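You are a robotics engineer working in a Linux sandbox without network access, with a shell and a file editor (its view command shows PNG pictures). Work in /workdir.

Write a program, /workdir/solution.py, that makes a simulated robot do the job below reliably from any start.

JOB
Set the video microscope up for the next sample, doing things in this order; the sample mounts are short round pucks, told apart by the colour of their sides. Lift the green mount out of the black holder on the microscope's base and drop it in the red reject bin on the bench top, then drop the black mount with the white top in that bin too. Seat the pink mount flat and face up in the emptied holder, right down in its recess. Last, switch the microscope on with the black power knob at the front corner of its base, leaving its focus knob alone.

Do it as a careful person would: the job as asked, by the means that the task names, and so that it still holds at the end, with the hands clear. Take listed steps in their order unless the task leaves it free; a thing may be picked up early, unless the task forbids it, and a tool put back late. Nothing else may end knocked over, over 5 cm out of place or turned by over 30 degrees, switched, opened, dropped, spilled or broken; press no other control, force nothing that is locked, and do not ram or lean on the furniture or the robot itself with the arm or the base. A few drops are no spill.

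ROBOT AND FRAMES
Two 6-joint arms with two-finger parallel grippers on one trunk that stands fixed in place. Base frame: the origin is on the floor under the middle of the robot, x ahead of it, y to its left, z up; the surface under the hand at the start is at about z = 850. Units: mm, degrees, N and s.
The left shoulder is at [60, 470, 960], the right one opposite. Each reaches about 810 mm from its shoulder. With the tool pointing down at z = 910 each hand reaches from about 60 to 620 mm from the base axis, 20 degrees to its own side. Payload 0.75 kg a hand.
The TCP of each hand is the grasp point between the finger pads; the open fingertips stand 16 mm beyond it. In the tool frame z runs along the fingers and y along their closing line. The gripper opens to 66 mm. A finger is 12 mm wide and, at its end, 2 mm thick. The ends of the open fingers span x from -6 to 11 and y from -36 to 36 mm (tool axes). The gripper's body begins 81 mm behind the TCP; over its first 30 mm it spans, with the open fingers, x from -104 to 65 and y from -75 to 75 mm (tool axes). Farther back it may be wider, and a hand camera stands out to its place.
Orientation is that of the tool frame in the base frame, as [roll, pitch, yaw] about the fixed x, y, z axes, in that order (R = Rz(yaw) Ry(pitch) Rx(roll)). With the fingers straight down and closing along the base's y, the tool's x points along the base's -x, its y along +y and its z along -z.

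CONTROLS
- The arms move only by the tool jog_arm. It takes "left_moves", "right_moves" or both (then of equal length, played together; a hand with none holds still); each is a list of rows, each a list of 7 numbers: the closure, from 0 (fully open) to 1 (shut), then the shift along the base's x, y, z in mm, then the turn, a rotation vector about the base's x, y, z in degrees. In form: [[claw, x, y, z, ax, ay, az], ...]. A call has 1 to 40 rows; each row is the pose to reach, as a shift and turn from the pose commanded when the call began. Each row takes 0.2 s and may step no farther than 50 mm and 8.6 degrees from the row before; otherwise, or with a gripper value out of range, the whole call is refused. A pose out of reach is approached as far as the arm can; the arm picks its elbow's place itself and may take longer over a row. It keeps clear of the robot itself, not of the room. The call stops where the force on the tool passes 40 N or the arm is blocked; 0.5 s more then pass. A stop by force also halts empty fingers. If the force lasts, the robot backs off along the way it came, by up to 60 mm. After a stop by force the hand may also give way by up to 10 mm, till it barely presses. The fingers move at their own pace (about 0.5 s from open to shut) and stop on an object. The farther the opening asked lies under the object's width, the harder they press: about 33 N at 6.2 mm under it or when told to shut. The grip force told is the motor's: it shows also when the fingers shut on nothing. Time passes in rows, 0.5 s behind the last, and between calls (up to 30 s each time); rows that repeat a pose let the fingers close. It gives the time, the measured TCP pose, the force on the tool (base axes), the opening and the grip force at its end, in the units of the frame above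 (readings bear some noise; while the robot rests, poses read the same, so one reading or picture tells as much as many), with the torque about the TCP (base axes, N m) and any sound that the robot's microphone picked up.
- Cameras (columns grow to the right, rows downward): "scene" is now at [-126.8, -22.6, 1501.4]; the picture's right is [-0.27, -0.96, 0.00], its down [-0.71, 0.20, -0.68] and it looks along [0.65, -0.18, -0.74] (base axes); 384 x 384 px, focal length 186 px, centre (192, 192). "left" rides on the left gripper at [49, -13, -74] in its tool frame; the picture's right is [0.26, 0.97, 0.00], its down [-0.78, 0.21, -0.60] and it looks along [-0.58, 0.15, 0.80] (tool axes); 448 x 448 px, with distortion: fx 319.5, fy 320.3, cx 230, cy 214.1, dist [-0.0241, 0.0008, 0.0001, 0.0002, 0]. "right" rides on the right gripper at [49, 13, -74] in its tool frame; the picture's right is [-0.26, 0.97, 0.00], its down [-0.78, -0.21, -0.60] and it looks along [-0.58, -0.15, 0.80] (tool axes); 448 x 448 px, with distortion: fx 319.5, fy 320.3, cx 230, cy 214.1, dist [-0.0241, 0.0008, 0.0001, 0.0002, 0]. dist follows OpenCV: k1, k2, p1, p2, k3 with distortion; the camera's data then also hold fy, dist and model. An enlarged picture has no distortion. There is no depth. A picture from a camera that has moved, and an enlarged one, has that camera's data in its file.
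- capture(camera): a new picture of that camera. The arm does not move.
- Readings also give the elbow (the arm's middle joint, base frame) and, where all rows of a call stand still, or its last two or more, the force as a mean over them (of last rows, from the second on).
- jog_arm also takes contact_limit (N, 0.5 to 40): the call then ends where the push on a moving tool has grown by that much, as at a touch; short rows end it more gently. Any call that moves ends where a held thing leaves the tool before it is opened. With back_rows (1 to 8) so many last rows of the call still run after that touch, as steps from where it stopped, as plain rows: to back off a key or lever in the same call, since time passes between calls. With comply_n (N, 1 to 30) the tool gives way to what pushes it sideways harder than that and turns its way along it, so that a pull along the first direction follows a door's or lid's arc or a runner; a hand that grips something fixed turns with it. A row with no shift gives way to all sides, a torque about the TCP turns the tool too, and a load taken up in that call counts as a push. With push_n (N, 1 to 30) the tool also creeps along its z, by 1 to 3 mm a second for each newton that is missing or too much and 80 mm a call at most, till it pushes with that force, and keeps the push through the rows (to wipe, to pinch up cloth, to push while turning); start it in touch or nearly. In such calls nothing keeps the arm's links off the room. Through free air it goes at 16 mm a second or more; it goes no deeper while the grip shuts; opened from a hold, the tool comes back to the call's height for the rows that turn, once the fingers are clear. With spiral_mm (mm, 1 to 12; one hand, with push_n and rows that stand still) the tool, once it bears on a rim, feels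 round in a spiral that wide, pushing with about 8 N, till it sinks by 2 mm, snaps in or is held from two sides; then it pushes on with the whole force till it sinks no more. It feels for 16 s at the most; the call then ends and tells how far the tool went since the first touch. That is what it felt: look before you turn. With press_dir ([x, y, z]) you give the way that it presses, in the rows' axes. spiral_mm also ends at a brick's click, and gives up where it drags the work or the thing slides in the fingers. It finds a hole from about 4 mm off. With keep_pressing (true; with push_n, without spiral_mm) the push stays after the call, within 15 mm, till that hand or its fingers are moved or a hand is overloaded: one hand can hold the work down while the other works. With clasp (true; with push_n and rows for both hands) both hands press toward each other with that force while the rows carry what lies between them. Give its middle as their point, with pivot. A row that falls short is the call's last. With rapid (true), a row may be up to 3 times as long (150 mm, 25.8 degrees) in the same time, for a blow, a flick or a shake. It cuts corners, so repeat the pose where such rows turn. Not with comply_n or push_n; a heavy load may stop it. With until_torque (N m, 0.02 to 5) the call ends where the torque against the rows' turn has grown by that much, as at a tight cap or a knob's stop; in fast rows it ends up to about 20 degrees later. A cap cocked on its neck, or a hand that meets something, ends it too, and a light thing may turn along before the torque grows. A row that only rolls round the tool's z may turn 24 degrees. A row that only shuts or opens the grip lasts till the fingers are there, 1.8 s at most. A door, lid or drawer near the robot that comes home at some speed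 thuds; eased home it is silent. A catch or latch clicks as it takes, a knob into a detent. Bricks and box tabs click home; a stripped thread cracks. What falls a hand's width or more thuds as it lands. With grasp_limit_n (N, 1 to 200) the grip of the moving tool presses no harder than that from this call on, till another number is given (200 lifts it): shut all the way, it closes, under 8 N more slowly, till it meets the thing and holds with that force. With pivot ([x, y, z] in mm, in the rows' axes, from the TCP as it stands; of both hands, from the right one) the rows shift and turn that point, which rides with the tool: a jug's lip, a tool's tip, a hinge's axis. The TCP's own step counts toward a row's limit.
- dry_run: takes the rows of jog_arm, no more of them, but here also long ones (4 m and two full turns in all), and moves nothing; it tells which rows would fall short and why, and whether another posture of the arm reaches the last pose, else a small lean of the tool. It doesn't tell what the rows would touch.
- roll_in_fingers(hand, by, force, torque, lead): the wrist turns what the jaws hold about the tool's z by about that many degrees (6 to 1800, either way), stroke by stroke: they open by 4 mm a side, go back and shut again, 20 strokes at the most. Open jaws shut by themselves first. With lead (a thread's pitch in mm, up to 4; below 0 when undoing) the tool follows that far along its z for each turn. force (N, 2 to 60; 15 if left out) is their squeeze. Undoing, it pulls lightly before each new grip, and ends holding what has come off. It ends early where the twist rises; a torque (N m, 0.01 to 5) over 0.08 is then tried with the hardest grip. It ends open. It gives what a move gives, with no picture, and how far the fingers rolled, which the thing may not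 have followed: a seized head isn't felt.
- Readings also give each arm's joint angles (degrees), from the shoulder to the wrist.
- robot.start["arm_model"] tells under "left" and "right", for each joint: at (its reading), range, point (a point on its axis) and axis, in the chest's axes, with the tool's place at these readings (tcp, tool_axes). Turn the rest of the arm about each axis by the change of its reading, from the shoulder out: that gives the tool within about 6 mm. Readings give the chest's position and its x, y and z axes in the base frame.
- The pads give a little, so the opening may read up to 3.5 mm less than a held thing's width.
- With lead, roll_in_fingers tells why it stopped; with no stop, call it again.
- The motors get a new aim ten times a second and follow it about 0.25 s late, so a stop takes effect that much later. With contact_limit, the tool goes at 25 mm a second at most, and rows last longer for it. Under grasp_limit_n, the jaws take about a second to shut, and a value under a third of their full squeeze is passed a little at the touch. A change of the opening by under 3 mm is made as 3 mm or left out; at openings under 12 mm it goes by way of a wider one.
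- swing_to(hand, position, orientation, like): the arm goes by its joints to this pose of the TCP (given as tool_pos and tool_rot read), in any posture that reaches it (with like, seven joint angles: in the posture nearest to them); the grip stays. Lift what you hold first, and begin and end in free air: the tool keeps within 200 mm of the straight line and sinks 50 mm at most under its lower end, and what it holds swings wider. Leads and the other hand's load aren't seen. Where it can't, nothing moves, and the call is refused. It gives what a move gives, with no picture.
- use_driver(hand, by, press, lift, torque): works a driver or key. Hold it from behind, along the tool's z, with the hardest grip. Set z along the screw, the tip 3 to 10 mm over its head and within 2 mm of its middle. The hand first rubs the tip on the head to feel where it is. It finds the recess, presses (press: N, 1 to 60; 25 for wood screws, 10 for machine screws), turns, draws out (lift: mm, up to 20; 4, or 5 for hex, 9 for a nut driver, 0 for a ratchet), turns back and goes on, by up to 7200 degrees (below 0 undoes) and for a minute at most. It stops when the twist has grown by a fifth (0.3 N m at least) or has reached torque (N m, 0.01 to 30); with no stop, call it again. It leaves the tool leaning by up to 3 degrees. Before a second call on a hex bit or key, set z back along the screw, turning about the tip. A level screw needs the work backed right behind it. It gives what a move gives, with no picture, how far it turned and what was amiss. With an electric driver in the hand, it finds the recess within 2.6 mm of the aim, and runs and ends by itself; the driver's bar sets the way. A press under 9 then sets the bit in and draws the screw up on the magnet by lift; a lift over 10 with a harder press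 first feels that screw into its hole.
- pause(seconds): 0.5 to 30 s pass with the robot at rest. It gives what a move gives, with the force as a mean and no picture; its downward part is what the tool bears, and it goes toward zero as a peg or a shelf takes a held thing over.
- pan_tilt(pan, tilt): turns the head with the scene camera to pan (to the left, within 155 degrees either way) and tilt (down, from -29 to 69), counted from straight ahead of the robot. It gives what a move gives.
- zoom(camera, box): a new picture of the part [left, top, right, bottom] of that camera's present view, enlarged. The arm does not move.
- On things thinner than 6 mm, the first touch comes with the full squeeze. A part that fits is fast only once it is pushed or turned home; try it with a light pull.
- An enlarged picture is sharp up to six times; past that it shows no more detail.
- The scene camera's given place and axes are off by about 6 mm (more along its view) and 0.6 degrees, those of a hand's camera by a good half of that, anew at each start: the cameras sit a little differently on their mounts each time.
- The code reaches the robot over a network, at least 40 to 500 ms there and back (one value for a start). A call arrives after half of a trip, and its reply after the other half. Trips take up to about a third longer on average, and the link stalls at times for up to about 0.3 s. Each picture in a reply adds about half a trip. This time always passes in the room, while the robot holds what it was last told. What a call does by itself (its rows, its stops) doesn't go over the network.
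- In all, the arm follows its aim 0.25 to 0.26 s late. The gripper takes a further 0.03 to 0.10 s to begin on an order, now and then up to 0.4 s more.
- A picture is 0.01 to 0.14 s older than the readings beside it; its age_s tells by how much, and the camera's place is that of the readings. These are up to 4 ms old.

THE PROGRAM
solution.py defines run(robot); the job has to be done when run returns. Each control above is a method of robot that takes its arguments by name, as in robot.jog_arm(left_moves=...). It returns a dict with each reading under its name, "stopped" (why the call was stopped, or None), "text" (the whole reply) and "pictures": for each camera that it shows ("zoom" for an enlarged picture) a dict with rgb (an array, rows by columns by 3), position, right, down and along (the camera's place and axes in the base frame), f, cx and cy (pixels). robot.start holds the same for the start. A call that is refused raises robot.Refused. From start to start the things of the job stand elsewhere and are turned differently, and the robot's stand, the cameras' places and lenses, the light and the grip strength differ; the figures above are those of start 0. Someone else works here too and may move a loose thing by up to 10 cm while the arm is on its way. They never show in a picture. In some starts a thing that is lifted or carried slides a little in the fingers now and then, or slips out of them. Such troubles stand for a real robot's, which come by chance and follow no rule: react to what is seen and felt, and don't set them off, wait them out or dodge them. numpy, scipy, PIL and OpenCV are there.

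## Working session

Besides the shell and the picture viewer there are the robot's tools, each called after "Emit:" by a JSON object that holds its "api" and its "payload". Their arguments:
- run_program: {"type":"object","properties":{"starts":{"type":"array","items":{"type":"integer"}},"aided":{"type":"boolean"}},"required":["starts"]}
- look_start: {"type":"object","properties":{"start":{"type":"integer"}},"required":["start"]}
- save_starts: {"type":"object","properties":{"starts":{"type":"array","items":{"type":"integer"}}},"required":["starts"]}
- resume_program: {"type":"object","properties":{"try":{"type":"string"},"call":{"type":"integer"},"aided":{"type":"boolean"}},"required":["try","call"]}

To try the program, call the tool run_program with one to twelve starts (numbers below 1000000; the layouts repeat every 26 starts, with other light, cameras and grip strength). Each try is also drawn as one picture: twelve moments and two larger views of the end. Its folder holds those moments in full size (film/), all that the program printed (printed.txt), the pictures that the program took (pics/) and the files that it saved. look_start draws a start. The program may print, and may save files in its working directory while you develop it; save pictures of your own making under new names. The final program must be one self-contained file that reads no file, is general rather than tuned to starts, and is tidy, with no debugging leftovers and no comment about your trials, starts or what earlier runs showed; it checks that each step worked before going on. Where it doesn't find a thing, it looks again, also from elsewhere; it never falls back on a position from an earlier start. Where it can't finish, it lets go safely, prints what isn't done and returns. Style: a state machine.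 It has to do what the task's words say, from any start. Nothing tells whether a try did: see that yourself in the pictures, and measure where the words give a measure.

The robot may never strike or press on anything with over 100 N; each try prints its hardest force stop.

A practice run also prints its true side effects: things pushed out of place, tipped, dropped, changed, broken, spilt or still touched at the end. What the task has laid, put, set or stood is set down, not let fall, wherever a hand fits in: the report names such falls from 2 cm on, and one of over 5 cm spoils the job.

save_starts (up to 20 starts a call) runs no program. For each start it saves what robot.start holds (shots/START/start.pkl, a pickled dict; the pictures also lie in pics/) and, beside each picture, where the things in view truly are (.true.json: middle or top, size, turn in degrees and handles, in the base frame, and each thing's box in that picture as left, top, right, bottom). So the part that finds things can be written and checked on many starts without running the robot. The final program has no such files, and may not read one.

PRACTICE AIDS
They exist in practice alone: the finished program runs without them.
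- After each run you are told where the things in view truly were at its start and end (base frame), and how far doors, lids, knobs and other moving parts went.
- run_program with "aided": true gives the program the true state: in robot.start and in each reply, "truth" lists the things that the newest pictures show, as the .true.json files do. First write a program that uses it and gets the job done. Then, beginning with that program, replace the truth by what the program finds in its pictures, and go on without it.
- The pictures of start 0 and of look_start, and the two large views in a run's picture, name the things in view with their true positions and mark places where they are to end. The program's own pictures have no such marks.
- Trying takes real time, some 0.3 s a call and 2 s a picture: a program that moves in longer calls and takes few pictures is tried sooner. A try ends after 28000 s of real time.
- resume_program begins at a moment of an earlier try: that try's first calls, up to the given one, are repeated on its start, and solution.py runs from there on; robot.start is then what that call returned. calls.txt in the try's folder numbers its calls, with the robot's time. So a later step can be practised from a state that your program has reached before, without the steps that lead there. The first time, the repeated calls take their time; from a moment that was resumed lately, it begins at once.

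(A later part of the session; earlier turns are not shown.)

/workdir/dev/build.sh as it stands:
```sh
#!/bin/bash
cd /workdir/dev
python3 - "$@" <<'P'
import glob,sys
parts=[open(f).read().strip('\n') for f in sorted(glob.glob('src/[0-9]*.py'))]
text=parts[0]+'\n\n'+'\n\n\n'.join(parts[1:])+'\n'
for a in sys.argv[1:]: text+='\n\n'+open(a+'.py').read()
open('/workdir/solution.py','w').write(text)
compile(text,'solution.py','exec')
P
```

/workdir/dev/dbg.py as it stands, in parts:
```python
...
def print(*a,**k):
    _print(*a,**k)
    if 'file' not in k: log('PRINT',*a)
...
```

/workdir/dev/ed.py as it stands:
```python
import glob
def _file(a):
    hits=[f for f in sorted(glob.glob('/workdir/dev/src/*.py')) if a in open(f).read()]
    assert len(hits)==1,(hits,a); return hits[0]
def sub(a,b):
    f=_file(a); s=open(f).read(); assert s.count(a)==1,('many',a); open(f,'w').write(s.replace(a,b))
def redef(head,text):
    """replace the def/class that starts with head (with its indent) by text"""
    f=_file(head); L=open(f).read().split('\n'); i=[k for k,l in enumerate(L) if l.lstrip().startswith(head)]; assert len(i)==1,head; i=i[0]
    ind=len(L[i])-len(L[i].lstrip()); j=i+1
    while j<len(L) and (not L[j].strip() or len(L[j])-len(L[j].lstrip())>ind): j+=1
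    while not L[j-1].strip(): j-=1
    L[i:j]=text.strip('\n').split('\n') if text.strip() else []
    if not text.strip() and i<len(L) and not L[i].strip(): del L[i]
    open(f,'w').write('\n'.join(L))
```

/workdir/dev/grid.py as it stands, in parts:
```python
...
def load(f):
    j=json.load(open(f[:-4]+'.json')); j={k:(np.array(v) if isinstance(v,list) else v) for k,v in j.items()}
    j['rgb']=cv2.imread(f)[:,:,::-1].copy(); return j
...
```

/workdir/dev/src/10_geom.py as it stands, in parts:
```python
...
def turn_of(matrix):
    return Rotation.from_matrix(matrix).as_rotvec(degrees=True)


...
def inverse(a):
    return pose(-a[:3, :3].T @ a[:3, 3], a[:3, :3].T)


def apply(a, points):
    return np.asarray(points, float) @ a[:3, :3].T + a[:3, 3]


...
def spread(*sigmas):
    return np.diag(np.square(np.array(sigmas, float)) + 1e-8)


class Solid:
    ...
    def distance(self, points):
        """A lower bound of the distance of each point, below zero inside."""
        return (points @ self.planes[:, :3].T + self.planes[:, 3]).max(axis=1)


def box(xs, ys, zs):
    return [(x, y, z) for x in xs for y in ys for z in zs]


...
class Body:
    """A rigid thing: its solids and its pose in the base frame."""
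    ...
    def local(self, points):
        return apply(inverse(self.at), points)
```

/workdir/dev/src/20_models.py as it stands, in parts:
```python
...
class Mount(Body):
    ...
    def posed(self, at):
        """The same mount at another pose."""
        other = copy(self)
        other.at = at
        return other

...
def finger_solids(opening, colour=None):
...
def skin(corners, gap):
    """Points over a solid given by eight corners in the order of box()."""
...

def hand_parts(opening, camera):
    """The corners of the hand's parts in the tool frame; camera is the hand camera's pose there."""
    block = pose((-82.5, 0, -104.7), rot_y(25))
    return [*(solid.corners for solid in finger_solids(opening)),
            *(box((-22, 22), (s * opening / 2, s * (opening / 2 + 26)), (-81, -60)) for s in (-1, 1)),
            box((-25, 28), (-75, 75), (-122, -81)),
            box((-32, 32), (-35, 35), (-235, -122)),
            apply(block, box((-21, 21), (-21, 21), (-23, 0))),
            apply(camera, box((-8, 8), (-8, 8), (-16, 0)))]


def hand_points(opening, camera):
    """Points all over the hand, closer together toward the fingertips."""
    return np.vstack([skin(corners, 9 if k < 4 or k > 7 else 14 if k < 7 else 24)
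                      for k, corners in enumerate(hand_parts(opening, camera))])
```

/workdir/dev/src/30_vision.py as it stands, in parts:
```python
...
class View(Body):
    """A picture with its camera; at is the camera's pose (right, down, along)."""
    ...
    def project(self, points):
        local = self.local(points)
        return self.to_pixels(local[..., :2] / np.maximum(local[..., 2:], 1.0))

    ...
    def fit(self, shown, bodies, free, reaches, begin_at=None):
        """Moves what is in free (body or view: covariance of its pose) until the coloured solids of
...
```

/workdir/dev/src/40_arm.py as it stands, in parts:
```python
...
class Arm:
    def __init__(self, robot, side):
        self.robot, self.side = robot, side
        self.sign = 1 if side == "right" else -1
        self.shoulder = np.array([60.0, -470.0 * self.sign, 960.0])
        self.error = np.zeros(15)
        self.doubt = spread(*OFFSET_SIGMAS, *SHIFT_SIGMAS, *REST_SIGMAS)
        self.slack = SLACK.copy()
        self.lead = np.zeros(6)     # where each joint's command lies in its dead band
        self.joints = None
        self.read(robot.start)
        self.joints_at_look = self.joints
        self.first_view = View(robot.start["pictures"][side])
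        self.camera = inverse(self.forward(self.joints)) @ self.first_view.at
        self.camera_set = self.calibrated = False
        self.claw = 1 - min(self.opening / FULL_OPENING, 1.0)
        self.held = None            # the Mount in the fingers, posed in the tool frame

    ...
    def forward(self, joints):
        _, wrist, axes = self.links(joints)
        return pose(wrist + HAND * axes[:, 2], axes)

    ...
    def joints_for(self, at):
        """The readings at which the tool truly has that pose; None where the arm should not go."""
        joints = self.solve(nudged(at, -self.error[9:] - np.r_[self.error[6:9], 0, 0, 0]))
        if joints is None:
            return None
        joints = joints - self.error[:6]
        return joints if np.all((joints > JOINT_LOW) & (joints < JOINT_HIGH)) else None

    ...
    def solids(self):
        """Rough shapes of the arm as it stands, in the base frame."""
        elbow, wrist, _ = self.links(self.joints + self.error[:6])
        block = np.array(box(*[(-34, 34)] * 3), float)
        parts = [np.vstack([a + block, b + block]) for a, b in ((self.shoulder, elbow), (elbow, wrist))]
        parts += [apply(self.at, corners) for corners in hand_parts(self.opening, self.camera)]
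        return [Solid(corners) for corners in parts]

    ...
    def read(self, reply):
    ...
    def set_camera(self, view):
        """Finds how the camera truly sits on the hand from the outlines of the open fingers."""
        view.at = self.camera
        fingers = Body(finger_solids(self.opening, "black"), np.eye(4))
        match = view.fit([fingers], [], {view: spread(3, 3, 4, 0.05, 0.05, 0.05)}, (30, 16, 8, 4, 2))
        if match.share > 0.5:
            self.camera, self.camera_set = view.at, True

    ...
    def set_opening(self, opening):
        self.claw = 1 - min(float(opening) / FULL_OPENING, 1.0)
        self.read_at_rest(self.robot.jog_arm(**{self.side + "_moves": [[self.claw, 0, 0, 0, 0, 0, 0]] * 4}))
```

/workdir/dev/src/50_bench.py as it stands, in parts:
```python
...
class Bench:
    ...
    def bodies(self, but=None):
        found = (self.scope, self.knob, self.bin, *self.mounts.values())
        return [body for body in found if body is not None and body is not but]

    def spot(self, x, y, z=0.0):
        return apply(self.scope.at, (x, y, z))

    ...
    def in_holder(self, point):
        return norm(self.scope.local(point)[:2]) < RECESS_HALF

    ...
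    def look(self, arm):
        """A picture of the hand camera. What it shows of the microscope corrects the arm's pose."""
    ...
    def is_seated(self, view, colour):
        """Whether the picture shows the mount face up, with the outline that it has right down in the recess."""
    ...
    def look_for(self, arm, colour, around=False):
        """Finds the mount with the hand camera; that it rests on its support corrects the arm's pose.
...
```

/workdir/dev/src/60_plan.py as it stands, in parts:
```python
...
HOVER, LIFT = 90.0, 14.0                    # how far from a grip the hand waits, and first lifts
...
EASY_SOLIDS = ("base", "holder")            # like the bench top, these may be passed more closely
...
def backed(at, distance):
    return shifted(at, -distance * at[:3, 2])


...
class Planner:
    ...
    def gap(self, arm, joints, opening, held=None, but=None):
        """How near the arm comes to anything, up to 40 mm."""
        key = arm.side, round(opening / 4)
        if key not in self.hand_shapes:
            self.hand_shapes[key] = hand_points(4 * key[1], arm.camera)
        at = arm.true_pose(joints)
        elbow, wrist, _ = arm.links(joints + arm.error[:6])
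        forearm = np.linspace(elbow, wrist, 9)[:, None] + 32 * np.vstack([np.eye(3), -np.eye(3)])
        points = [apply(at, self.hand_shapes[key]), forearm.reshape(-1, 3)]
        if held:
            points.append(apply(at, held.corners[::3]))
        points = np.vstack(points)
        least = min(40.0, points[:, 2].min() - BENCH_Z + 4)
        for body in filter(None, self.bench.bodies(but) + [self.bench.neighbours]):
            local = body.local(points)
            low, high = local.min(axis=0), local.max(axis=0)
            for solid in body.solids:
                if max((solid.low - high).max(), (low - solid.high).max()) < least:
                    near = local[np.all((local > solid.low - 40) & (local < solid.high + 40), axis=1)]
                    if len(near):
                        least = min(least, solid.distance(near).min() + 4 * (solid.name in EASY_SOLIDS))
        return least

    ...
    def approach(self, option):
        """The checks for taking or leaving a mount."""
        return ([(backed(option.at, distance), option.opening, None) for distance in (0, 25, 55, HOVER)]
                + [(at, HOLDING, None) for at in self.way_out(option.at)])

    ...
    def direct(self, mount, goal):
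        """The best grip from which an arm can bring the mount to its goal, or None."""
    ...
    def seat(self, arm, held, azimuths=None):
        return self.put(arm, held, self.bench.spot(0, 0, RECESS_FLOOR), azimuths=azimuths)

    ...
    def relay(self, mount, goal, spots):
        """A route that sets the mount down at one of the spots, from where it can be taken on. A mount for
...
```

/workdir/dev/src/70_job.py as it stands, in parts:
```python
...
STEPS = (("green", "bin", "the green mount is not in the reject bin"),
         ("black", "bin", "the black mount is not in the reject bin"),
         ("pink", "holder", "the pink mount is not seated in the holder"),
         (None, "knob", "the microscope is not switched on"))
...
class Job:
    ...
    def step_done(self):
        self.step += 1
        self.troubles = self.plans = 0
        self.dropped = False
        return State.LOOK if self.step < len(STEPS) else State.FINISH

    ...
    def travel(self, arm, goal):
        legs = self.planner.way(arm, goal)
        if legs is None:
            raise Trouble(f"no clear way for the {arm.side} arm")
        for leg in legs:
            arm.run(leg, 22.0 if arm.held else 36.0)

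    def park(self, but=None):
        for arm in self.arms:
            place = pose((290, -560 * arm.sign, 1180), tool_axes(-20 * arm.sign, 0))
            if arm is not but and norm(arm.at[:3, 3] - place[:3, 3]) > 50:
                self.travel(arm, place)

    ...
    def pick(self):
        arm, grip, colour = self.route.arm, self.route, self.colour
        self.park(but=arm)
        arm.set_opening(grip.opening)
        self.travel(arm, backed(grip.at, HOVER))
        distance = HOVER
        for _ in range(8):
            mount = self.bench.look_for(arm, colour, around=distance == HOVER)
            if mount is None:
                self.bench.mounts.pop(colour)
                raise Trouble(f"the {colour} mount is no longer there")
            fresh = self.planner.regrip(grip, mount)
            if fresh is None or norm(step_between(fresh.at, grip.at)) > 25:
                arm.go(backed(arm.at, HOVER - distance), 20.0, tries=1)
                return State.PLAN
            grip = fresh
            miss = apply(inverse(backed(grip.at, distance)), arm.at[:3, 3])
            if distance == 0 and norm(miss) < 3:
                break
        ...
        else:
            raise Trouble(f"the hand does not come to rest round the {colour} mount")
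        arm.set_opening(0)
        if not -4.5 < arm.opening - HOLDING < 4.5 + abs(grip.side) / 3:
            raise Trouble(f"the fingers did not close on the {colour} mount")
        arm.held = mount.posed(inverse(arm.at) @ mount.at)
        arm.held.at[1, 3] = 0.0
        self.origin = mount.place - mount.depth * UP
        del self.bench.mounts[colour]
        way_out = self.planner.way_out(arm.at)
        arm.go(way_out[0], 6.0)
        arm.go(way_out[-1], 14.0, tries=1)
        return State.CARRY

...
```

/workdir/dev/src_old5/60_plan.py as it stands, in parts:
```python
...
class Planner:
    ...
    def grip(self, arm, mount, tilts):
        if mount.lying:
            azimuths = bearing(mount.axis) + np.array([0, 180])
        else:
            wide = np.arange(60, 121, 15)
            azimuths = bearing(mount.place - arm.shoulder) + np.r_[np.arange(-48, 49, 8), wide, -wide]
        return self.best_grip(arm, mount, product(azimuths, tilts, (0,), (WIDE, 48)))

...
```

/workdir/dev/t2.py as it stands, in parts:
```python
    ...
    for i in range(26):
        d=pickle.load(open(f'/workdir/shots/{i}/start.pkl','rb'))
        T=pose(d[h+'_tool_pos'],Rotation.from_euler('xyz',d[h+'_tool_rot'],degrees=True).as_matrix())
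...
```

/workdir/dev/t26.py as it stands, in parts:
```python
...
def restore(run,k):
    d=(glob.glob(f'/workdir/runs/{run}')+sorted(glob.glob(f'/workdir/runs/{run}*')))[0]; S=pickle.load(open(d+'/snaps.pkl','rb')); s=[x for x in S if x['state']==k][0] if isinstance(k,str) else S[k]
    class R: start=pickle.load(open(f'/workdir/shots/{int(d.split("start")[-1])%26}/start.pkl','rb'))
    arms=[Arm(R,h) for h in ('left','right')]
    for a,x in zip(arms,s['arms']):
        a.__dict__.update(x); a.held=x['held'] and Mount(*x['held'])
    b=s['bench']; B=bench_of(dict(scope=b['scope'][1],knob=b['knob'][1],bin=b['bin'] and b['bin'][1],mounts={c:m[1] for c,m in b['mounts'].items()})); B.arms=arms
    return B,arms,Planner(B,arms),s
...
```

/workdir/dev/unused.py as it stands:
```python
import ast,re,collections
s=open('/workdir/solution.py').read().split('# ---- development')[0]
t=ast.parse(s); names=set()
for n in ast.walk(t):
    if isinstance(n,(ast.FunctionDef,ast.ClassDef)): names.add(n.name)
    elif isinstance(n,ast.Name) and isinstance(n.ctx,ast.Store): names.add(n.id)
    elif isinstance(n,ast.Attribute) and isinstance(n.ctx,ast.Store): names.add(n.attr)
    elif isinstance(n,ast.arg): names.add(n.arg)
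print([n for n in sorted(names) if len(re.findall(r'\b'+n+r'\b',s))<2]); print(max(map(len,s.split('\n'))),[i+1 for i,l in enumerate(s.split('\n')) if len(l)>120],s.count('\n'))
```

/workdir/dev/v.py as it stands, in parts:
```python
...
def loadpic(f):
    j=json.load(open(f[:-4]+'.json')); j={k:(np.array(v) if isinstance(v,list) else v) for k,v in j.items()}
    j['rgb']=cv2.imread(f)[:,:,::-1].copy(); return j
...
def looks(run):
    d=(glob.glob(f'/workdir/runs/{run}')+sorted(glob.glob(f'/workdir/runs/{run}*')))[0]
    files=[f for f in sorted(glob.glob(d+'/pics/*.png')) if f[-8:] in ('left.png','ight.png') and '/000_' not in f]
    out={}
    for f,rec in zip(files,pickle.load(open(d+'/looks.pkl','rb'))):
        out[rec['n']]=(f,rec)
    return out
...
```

```bash
cd /workdir/dev; cat > t48.py <<'P'
exec(open('/workdir/dev/t26.py').read().split("if __name__")[0])
d='/workdir/runs/022_start109'; S=pickle.load(open(d+'/snaps.pkl','rb'))
k=[i for i,x in enumerate(S) if x['state']=='RECOVER' and x['call']==191][0]
B,arms,P,s=restore('022_start109',k); arm=arms[0]
print('camera',arm.camera[:3,3])
L=looks('022_start109'); at0=L[189][1]['at']@inverse(arm.camera)
def near(at):
    out={}
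    for i,c in enumerate(hand_parts(58,arm.camera)):
        pts=B.knob.local(apply(at,skin(c,2)))
        out[i]=min(so.distance(pts).min() for so in B.knob.solids)
    i=min(out,key=out.get); return i,round(out[i],1)
for b in range(0,61,5):
    at=backed(at0,b); print(b,'gap %.1f'%P.gap(arm,arm.joints_for(at),58,None,B.mounts.get('pink')),near(at))
# overlay on the zoom of the resumed run
v=View(loadpic('/workdir/runs/024_start109/pics/235_zoom.png')); v.at=v.at@s['bench']['fix']
h=View(loadpic('/workdir/runs/024_start109/pics/233_left.png')); h.at=arm.at@arm.camera; h.riders=[Body(finger_solids(58),inverse(arm.camera))]
m=h.fit([B.scope,B.knob],B.bodies(),{h:spread(6,6,6,3,3,3)},(24,12,8,5,3,2)); at=h.at@inverse(arm.camera); print(m.share,at[:3,3],near(at))
m=v.fit([B.knob],B.bodies(),{v:spread(3,3,1,.1,.1,.1)},(6,3,2)); print(m.share)
sc=5; im=cv2.resize((np.clip(v.rgb[:,:,::-1]*.85,0,1)**.5*255).astype(np.uint8),None,fx=sc,fy=sc,interpolation=cv2.INTER_CUBIC); raw=im.copy()
for c,a in [(hand_parts(58,arm.camera)[-1],at)]+[(so.corners,B.knob.at) for so in B.knob.solids[1:]]:
    u=((v.project(apply(a,c))+.5)*sc).astype(np.int32); cv2.polylines(im,[cv2.convexHull(u)],True,(0,255,0),1)
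c=(v.project(B.knob.place+(0,10,35))*sc).astype(int); sl=np.s_[c[1]-250:c[1]+250,c[0]-250:c[0]+250]
cv2.imwrite('m.png',np.hstack([raw[sl],im[sl]]))
P
python3 t48.py
```

```text
camera [ 45.2  -8.2 -70.4]
0 gap 6.8 (9, np.float64(10.1))
5 gap 6.5 (9, np.float64(6.5))
10 gap 3.8 (9, np.float64(3.8))
15 gap 4.5 (9, np.float64(4.5))
20 gap 5.3 (9, np.float64(5.2))
25 gap 7.5 (9, np.float64(7.5))
30 gap 10.0 (9, np.float64(9.6))
35 gap 12.5 (9, np.float64(11.7))
40 gap 15.0 (9, np.float64(13.9))
45 gap 16.6 (9, np.float64(16.2))
50 gap 18.9 (9, np.float64(18.5))
55 gap 21.4 (9, np.float64(20.8))
60 gap 23.9 (9, np.float64(23.1))
0.7909090909090909 [680.3 194.7 918. ] (9, np.float64(3.7))
0.9215686274509803
```

View /workdir/dev/m.png

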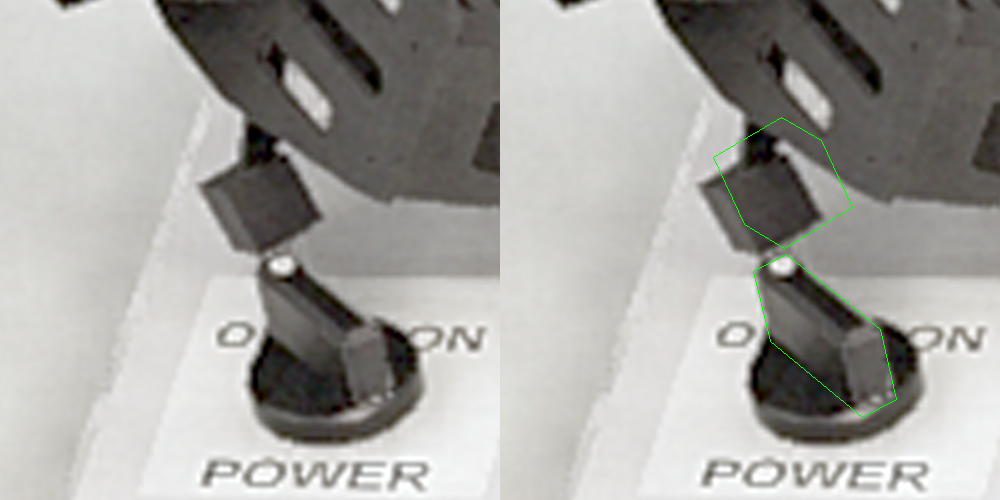

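```bash
cd /workdir/dev; cat > t49.py <<'P'
exec(open('/workdir/dev/t48.py').read().split("sc=5")[0].replace("print(b,","0 and print(b,"))
for i in (0,1,5,9,17):
    class R: start=pickle.load(open(f'/workdir/shots/{i}/start.pkl','rb'))
    print(i,[Arm(R,h).camera[:3,3] for h in ('left','right')], [turn_of(Arm(R,h).camera[:3,:3]) for h in ('left',)])
S0=S[0]['arms'][0]['camera']; print('109 given',S0[:3,3],turn_of(S0[:3,:3]))
sc=5; im=cv2.resize((np.clip(v.rgb[:,:,::-1]*.85,0,1)**.5*255).astype(np.uint8),None,fx=sc,fy=sc,interpolation=cv2.INTER_CUBIC); raw=im.copy()
for dst,c,a in [(raw,hand_parts(58,S0)[-1],at),(im,box((41,57),(-21,-5),(-90,-74)),at)]:
    u=((v.project(apply(a,c))+.5)*sc).astype(np.int32); cv2.polylines(dst,[cv2.convexHull(u)],True,(0,255,0),1)
    for p in u: cv2.circle(dst,tuple(p.tolist()),2,(0,0,255),-1)
    for c in hand_parts(58,S0)[:7]:
        u=((v.project(apply(a,c))+.5)*sc).astype(np.int32); cv2.polylines(dst,[cv2.convexHull(u)],True,(255,200,0),1)
c=(v.project(B.knob.place+(0,0,55))*sc).astype(int); sl=np.s_[c[1]-300:c[1]+250,c[0]-200:c[0]+350]
cv2.imwrite('m.png',np.hstack([raw[sl],im[sl]]))
P
python3 t49.py
```

```text
camera [ 45.2  -8.2 -70.4]
0.7909090909090909 [680.3 194.7 918. ] (9, np.float64(3.7))
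0.9215686274509803
0 [array([ 48.1, -12.4, -74.2]), array([ 48.6,  13. , -74.2])] [array([-31.1, -23.9,  72.4])]
1 [array([ 48. , -11.9, -73.9]), array([ 48.7,  13.2, -74.3])] [array([-31.1, -24.1,  72.4])]
5 [array([ 48.8, -12.1, -73.8]), array([ 48.5,  13.1, -74.5])] [array([-31.2, -23.9,  72.4])]
9 [array([ 48. , -13.3, -73.8]), array([ 48.4,  12.6, -74.4])] [array([-31.1, -24. ,  72.5])]
17 [array([ 47.5, -12.5, -74.1]), array([ 48.4,  12.8, -74.4])] [array([-31.2, -24. ,  72.4])]
109 given [ 47.7 -13.7 -73.8] [-31.2 -23.9  72.4]
```

View /workdir/dev/m.png

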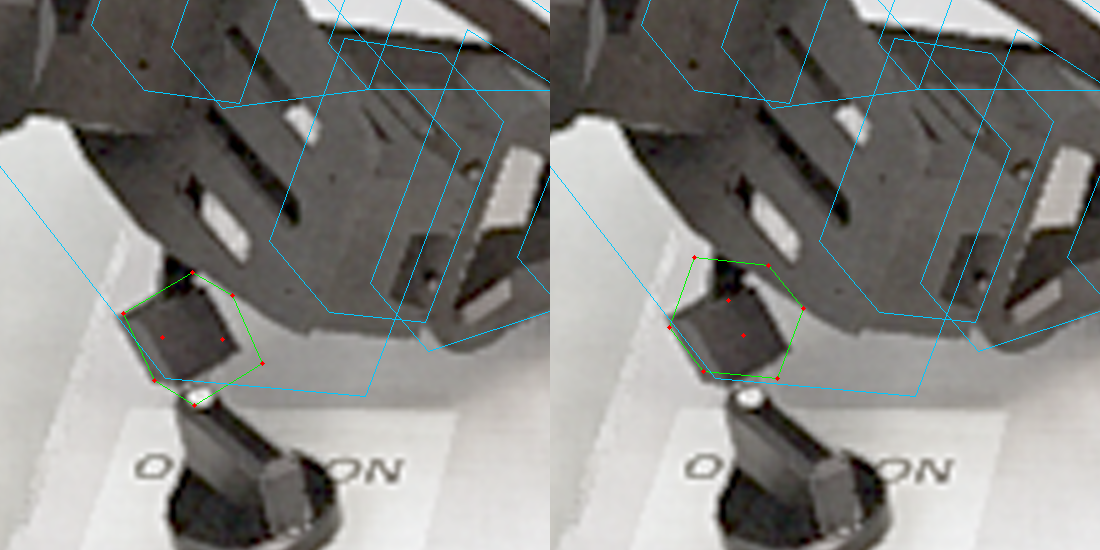

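```bash
cd /workdir/dev; python3 - <<'P'
from ed import *
sub("""        self.camera = inverse(self.forward(self.joints)) @ self.first_view.at
""","""        self.camera = self.housing = inverse(self.forward(self.joints)) @ self.first_view.at
""")
sub("for corners in hand_parts(self.opening, self.camera)]","for corners in hand_parts(self.opening, self.housing)]")
sub("hand_points(4 * key[1], arm.camera)","hand_points(4 * key[1], arm.housing)")
sub("""def hand_parts(opening, camera):
    \"\"\"The corners of the hand's parts in the tool frame; camera is the hand camera's pose there.\"\"\"""","""def hand_parts(opening, housing):
    \"\"\"The corners of the hand's parts in the tool frame; housing is the pose of its camera's housing there.\"\"\"""")
sub("apply(camera, box((-8, 8)","apply(housing, box((-8, 8)")
sub("def hand_points(opening, camera):","def hand_points(opening, housing):")
sub("enumerate(hand_parts(opening, camera))","enumerate(hand_parts(opening, housing))")
sub("for distance in (0, 25, 55, HOVER)]","for distance in (0, 10, 22, 36, 55, HOVER)]")
sub('"""Finds how the camera truly sits on the hand from','"""Finds how the camera truly sits in its housing from')
P
grep -h -B6 -A2 STOP ../runs/020_*/log.txt | grep -B6 -A2 "force" | sed 's/dq \[[^]]*\]//' | cut -c1-150
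cat > t50.py <<'P'
# re-plan grips at the holder and seats with the present planner; tell the least gap along a fine path and to what
exec(open('/workdir/dev/t26.py').read().split("if __name__")[0])
def fine(P,B,o,but):
    arm=o.arm; pts=np.vstack([skin(c,3 if i in(9,) else 7) for i,c in enumerate(hand_parts(o.opening,arm.housing))]); best=(99,)
    for b in range(0,91,4):
        w=apply(backed(o.at,b),pts)
        for body in B.bodies(but):
            l=body.local(w)
            for so in body.solids:
                if so.name in EASY_SOLIDS: continue
                near=l[np.all((l>so.low-20)&(l<so.high+20),axis=1)]
                if len(near): best=min(best,(round(float(so.distance(near).min()),1),so.name,b))
    return best
for d in sorted(glob.glob(f'/workdir/runs/{sys.argv[1]}_*'),key=lambda d:int(d.split('start')[1])):
    run=d.split('/')[-1]; S=pickle.load(open(d+'/snaps.pkl','rb')); out=run[4:]
    for step in (0,2):
        k=[i for i,x in enumerate(S) if x['state']=='PLAN' and x['job']['step']==step][-1]
        B,arms,P,s=restore(run,k); m=B.mounts[STEPS[step][0]]; t=time.time()
        r=P.direct(m,STEPS[step][1])
        if r is None:
            r=P.relay(m,STEPS[step][1],[B.spot(x,y) for y in (-100,-40,20) for x in (-250,-200)]); out+=' relay'
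        if r is None: out+=' NONE'; continue
        o=r if step==0 else P.seat(r.arm,m.posed(inverse(r.at)@m.at))
        old=S[k+1]['route']
        out+=' | %s c%.0f(%.0f) %s %.0fs'%(r.arm.side[0],r.cost,old['cost'],o and ('az%.0f'%o.azimuth,fine(P,B,o,m)),time.time()-t)
    print(out,flush=True)
P
python3 t50.py 022
```

```text
  339   mv l 11mm -> [441.  -79.9 892.4] az-82 t30 err [ 0.8 -1.3  6. ]  F [19, -24, -2] w35.7
  341   mv l 4mm -> [441.1 -78.5 888.8] az-82 t30 err [1.  0.1 2.4]  F [-10, 12, -6] w35.7
  342   mv l 23mm -> [440.6 -75.4 911.6] az-82 t30 err [ 1.  -1.7 -3.5]  F [16, -22, -4] w35.7
  342 == CARRY call 168 step 2 real 613
  344   look#170 l anch False corr [ 0.   0.1  0.3 -0.1 -0.   0. ] held 0.97 [4.2 0.1 9.7] tilt 179.6 at [-146.8 -254.1   51.5]
  344 == SET_DOWN call 170 step 2 real 617
  347   STOP jog_arm stopped in row 3 (left hand): the force on the tool passed its limit at 40 N (the readings are from after the stop); the commande
  347   mv l 12mm -> [439.9 -71.4 923.2] az-82 t30 err [ 27.9 -37.1 -38.8]  F [-21, 28, -5] w35.7
  347 PRINT SET_DOWN: the left arm was stopped: stopped in row 3 (left hand): the force on the tool passed its limit at 40 N (the readings are from af
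start100 | r c6(6) ('az52', (99,)) 2s | l c17(20) ('az-13', (9.1, 'ring light', 0)) 0s
start101 | l c16(17) ('az39', (15.4, 'ring light', 0)) 1s | l c11(12) ('az39', (9.1, 'ring light', 0)) 1s
start102 | r c13(14) ('az67', (14.0, 'focus bar', 12)) 1s | r c15(16) ('az67', (9.1, 'ring light', 0)) 0s
start103 | l c16(16) ('az23', (16.1, 'ring light', 0)) 0s | l c11(12) ('az19', (9.1, 'ring light', 0)) 1s
start104 | r c10(10) ('az8', (16.0, 'power bar', 0)) 1s | r c12(13) ('az76', (9.1, 'ring light', 0)) 1s
start105 | r c10(10) ('az72', (14.9, 'ring light', 0)) 1s | r c13(12) ('az70', (9.1, 'ring light', 0)) 1s
start106 | l c16(16) ('az40', (15.7, 'ring light', 0)) 1s | l c11(11) ('az-80', (9.1, 'ring light', 0)) 1s
start107 | l c11(11) ('az39', (16.2, 'ring light', 0)) 1s | l c11(11) ('az-81', (9.1, 'ring light', 0)) 1s
start108 | r c10(10) ('az8', (16.0, 'power bar', 0)) 1s | r c12(12) ('az10', (9.1, 'ring light', 0)) 1s
start109 | r c11(12) ('az26', (22.6, 'face', 0)) 1s | l c16(16) ('az5', (9.1, 'ring light', 0)) 1s
start110 | r c6(6) ('az61', (11.4, 'pink', 0)) 2s | l c12(11) ('az-77', (9.1, 'ring light', 0)) 1s
start111 | r c14(15) ('az14', (16.0, 'power bar', 0)) 0s | r c15(16) ('az14', (9.1, 'ring light', 0)) 0s
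```

```bash
cd /workdir/dev; ls ../runs | tr '\n' ' ' | sed 's/_start/:/g' | cut -c1-1500; echo; (python3 t50.py 019; python3 t50.py 017) 2>&1 | tail -30
```

```text
003:19 004:19 005:19 006:19 007:0 007:13 007:6 008:0 009:0 010:0 011:0 011:6 012:0 012:6 013:1 013:13 013:19 013:2 013:3 013:4 013:5 013:7 014:10 014:11 014:12 014:14 014:15 014:16 014:17 014:18 014:8 014:9 015:11 015:13 015:15 015:19 015:20 015:21 015:22 015:23 015:24 015:25 015:3 015:7 016:0 016:1 016:12 016:2 016:4 016:5 016:6 016:9 017:27 017:29 017:31 017:33 017:34 017:36 017:37 017:40 017:45 017:51 018:45 018:71 019:26 019:27 019:28 019:30 019:32 019:35 019:38 019:39 019:41 019:42 019:43 019:44 020:52 020:55 020:58 020:63 021:78 021:81 021:84 021:89 022:100 022:101 022:102 022:103 022:104 022:105 022:106 022:107 022:108 022:109 022:110 022:111 023:109 024:109 

start26 | r c10(10) ('az9', (15.6, 'ring light', 0)) 1s | r c12(12) ('az71', (9.1, 'ring light', 0)) 1s
start27 | r c10(10) ('az73', (14.8, 'ring light', 0)) 1s | r c13(13) ('az70', (9.1, 'ring light', 0)) 1s
start28 | l c16(16) ('az40', (15.1, 'ring light', 0)) 1s | l c11(11) ('az-80', (9.1, 'ring light', 0)) 1s
start30 | r c10(11) ('az9', (15.6, 'ring light', 0)) 1s | r c12(13) ('az11', (9.1, 'ring light', 0)) 1s
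start32 | r c7(7) ('az92', (18.8, 'pink', 0)) 2s | l c12(12) ('az-77', (9.1, 'ring light', 0)) 1s
start35 | r c10(10) ('az8', (16.0, 'power bar', 0)) 1s | r c12(11) ('az10', (9.1, 'ring light', 0)) 1s
start38 | r c8(8) ('az53', (8.9, 'pink', 0)) 1s | l c11(12) ('az6', (9.1, 'ring light', 0)) 1s
start39 | r c12(12) ('az19', (16.0, 'power bar', 0)) 1s | l c13(13) ('az-70', (9.1, 'ring light', 0)) 1s
start41 | r c13(13) ('az13', (16.0, 'power bar', 0)) 0s | r c15(15) ('az13', (9.1, 'ring light', 0)) 1s
start42 | r c12(12) ('az12', (16.0, 'power bar', 0)) 1s | r c14(14) ('az20', (9.1, 'ring light', 0)) 0s
start43 | l c13(13) ('az40', (15.4, 'ring light', 0)) 1s | l c10(13) ('az40', (9.1, 'ring light', 0)) 1s
start44 | r c10(10) ('az8', (15.7, 'ring light', 0)) 1s | r c12(13) ('az10', (9.1, 'ring light', 0)) 1s
Traceback (most recent call last):
  File "/workdir/dev/t50.py", line 17, in <module>
    k=[i for i,x in enumerate(S) if x['state']=='PLAN' and x['job']['step']==step][-1]
      ~~~~~~~~~~~~~~~~~~~~~~~~~~~~~~~~~~~~~~~~~~~~~~~~~~~~~~~~~~~~~~~~~~~~~~~~~~~~^^^^
IndexError: list index out of range
```

```bash
cd /workdir/dev; python3 - <<'P'
from ed import *
sub("""        arm, grip, colour = self.route.arm, self.route, self.colour
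        self.park(but=arm)
        arm.set_opening(grip.opening)
        self.travel(arm, backed(grip.at, HOVER))
        distance = HOVER
        for _ in range(8):
            mount = self.bench.look_for(arm, colour, around=distance == HOVER)
            if mount is None:
                self.bench.mounts.pop(colour)
""","""        arm, grip, colour, bench = self.route.arm, self.route, self.colour, self.bench
        self.park(but=arm)
        arm.set_opening(grip.opening)
        self.travel(arm, backed(grip.at, HOVER))
        if self.goal == "holder" and bench.in_holder(grip.at[:3, 3]) and bench.is_seated(bench.look(arm), colour):
            return self.step_done()
        distance = HOVER
        for _ in range(8):
            mount = bench.look_for(arm, colour, around=distance == HOVER)
            if mount is None:
                bench.mounts.pop(colour)
""")
sub("        del self.bench.mounts[colour]\n","        del bench.mounts[colour]\n")
P
python3 unused.py; ./build.sh dbg
```

```text
['__getattr__', 'calibrate', 'carry', 'check_bin', 'give_up', 'pick', 'plan', 'recover', 'survey', 'switch_on']
158 [2002, 2004, 2006] 2012
```

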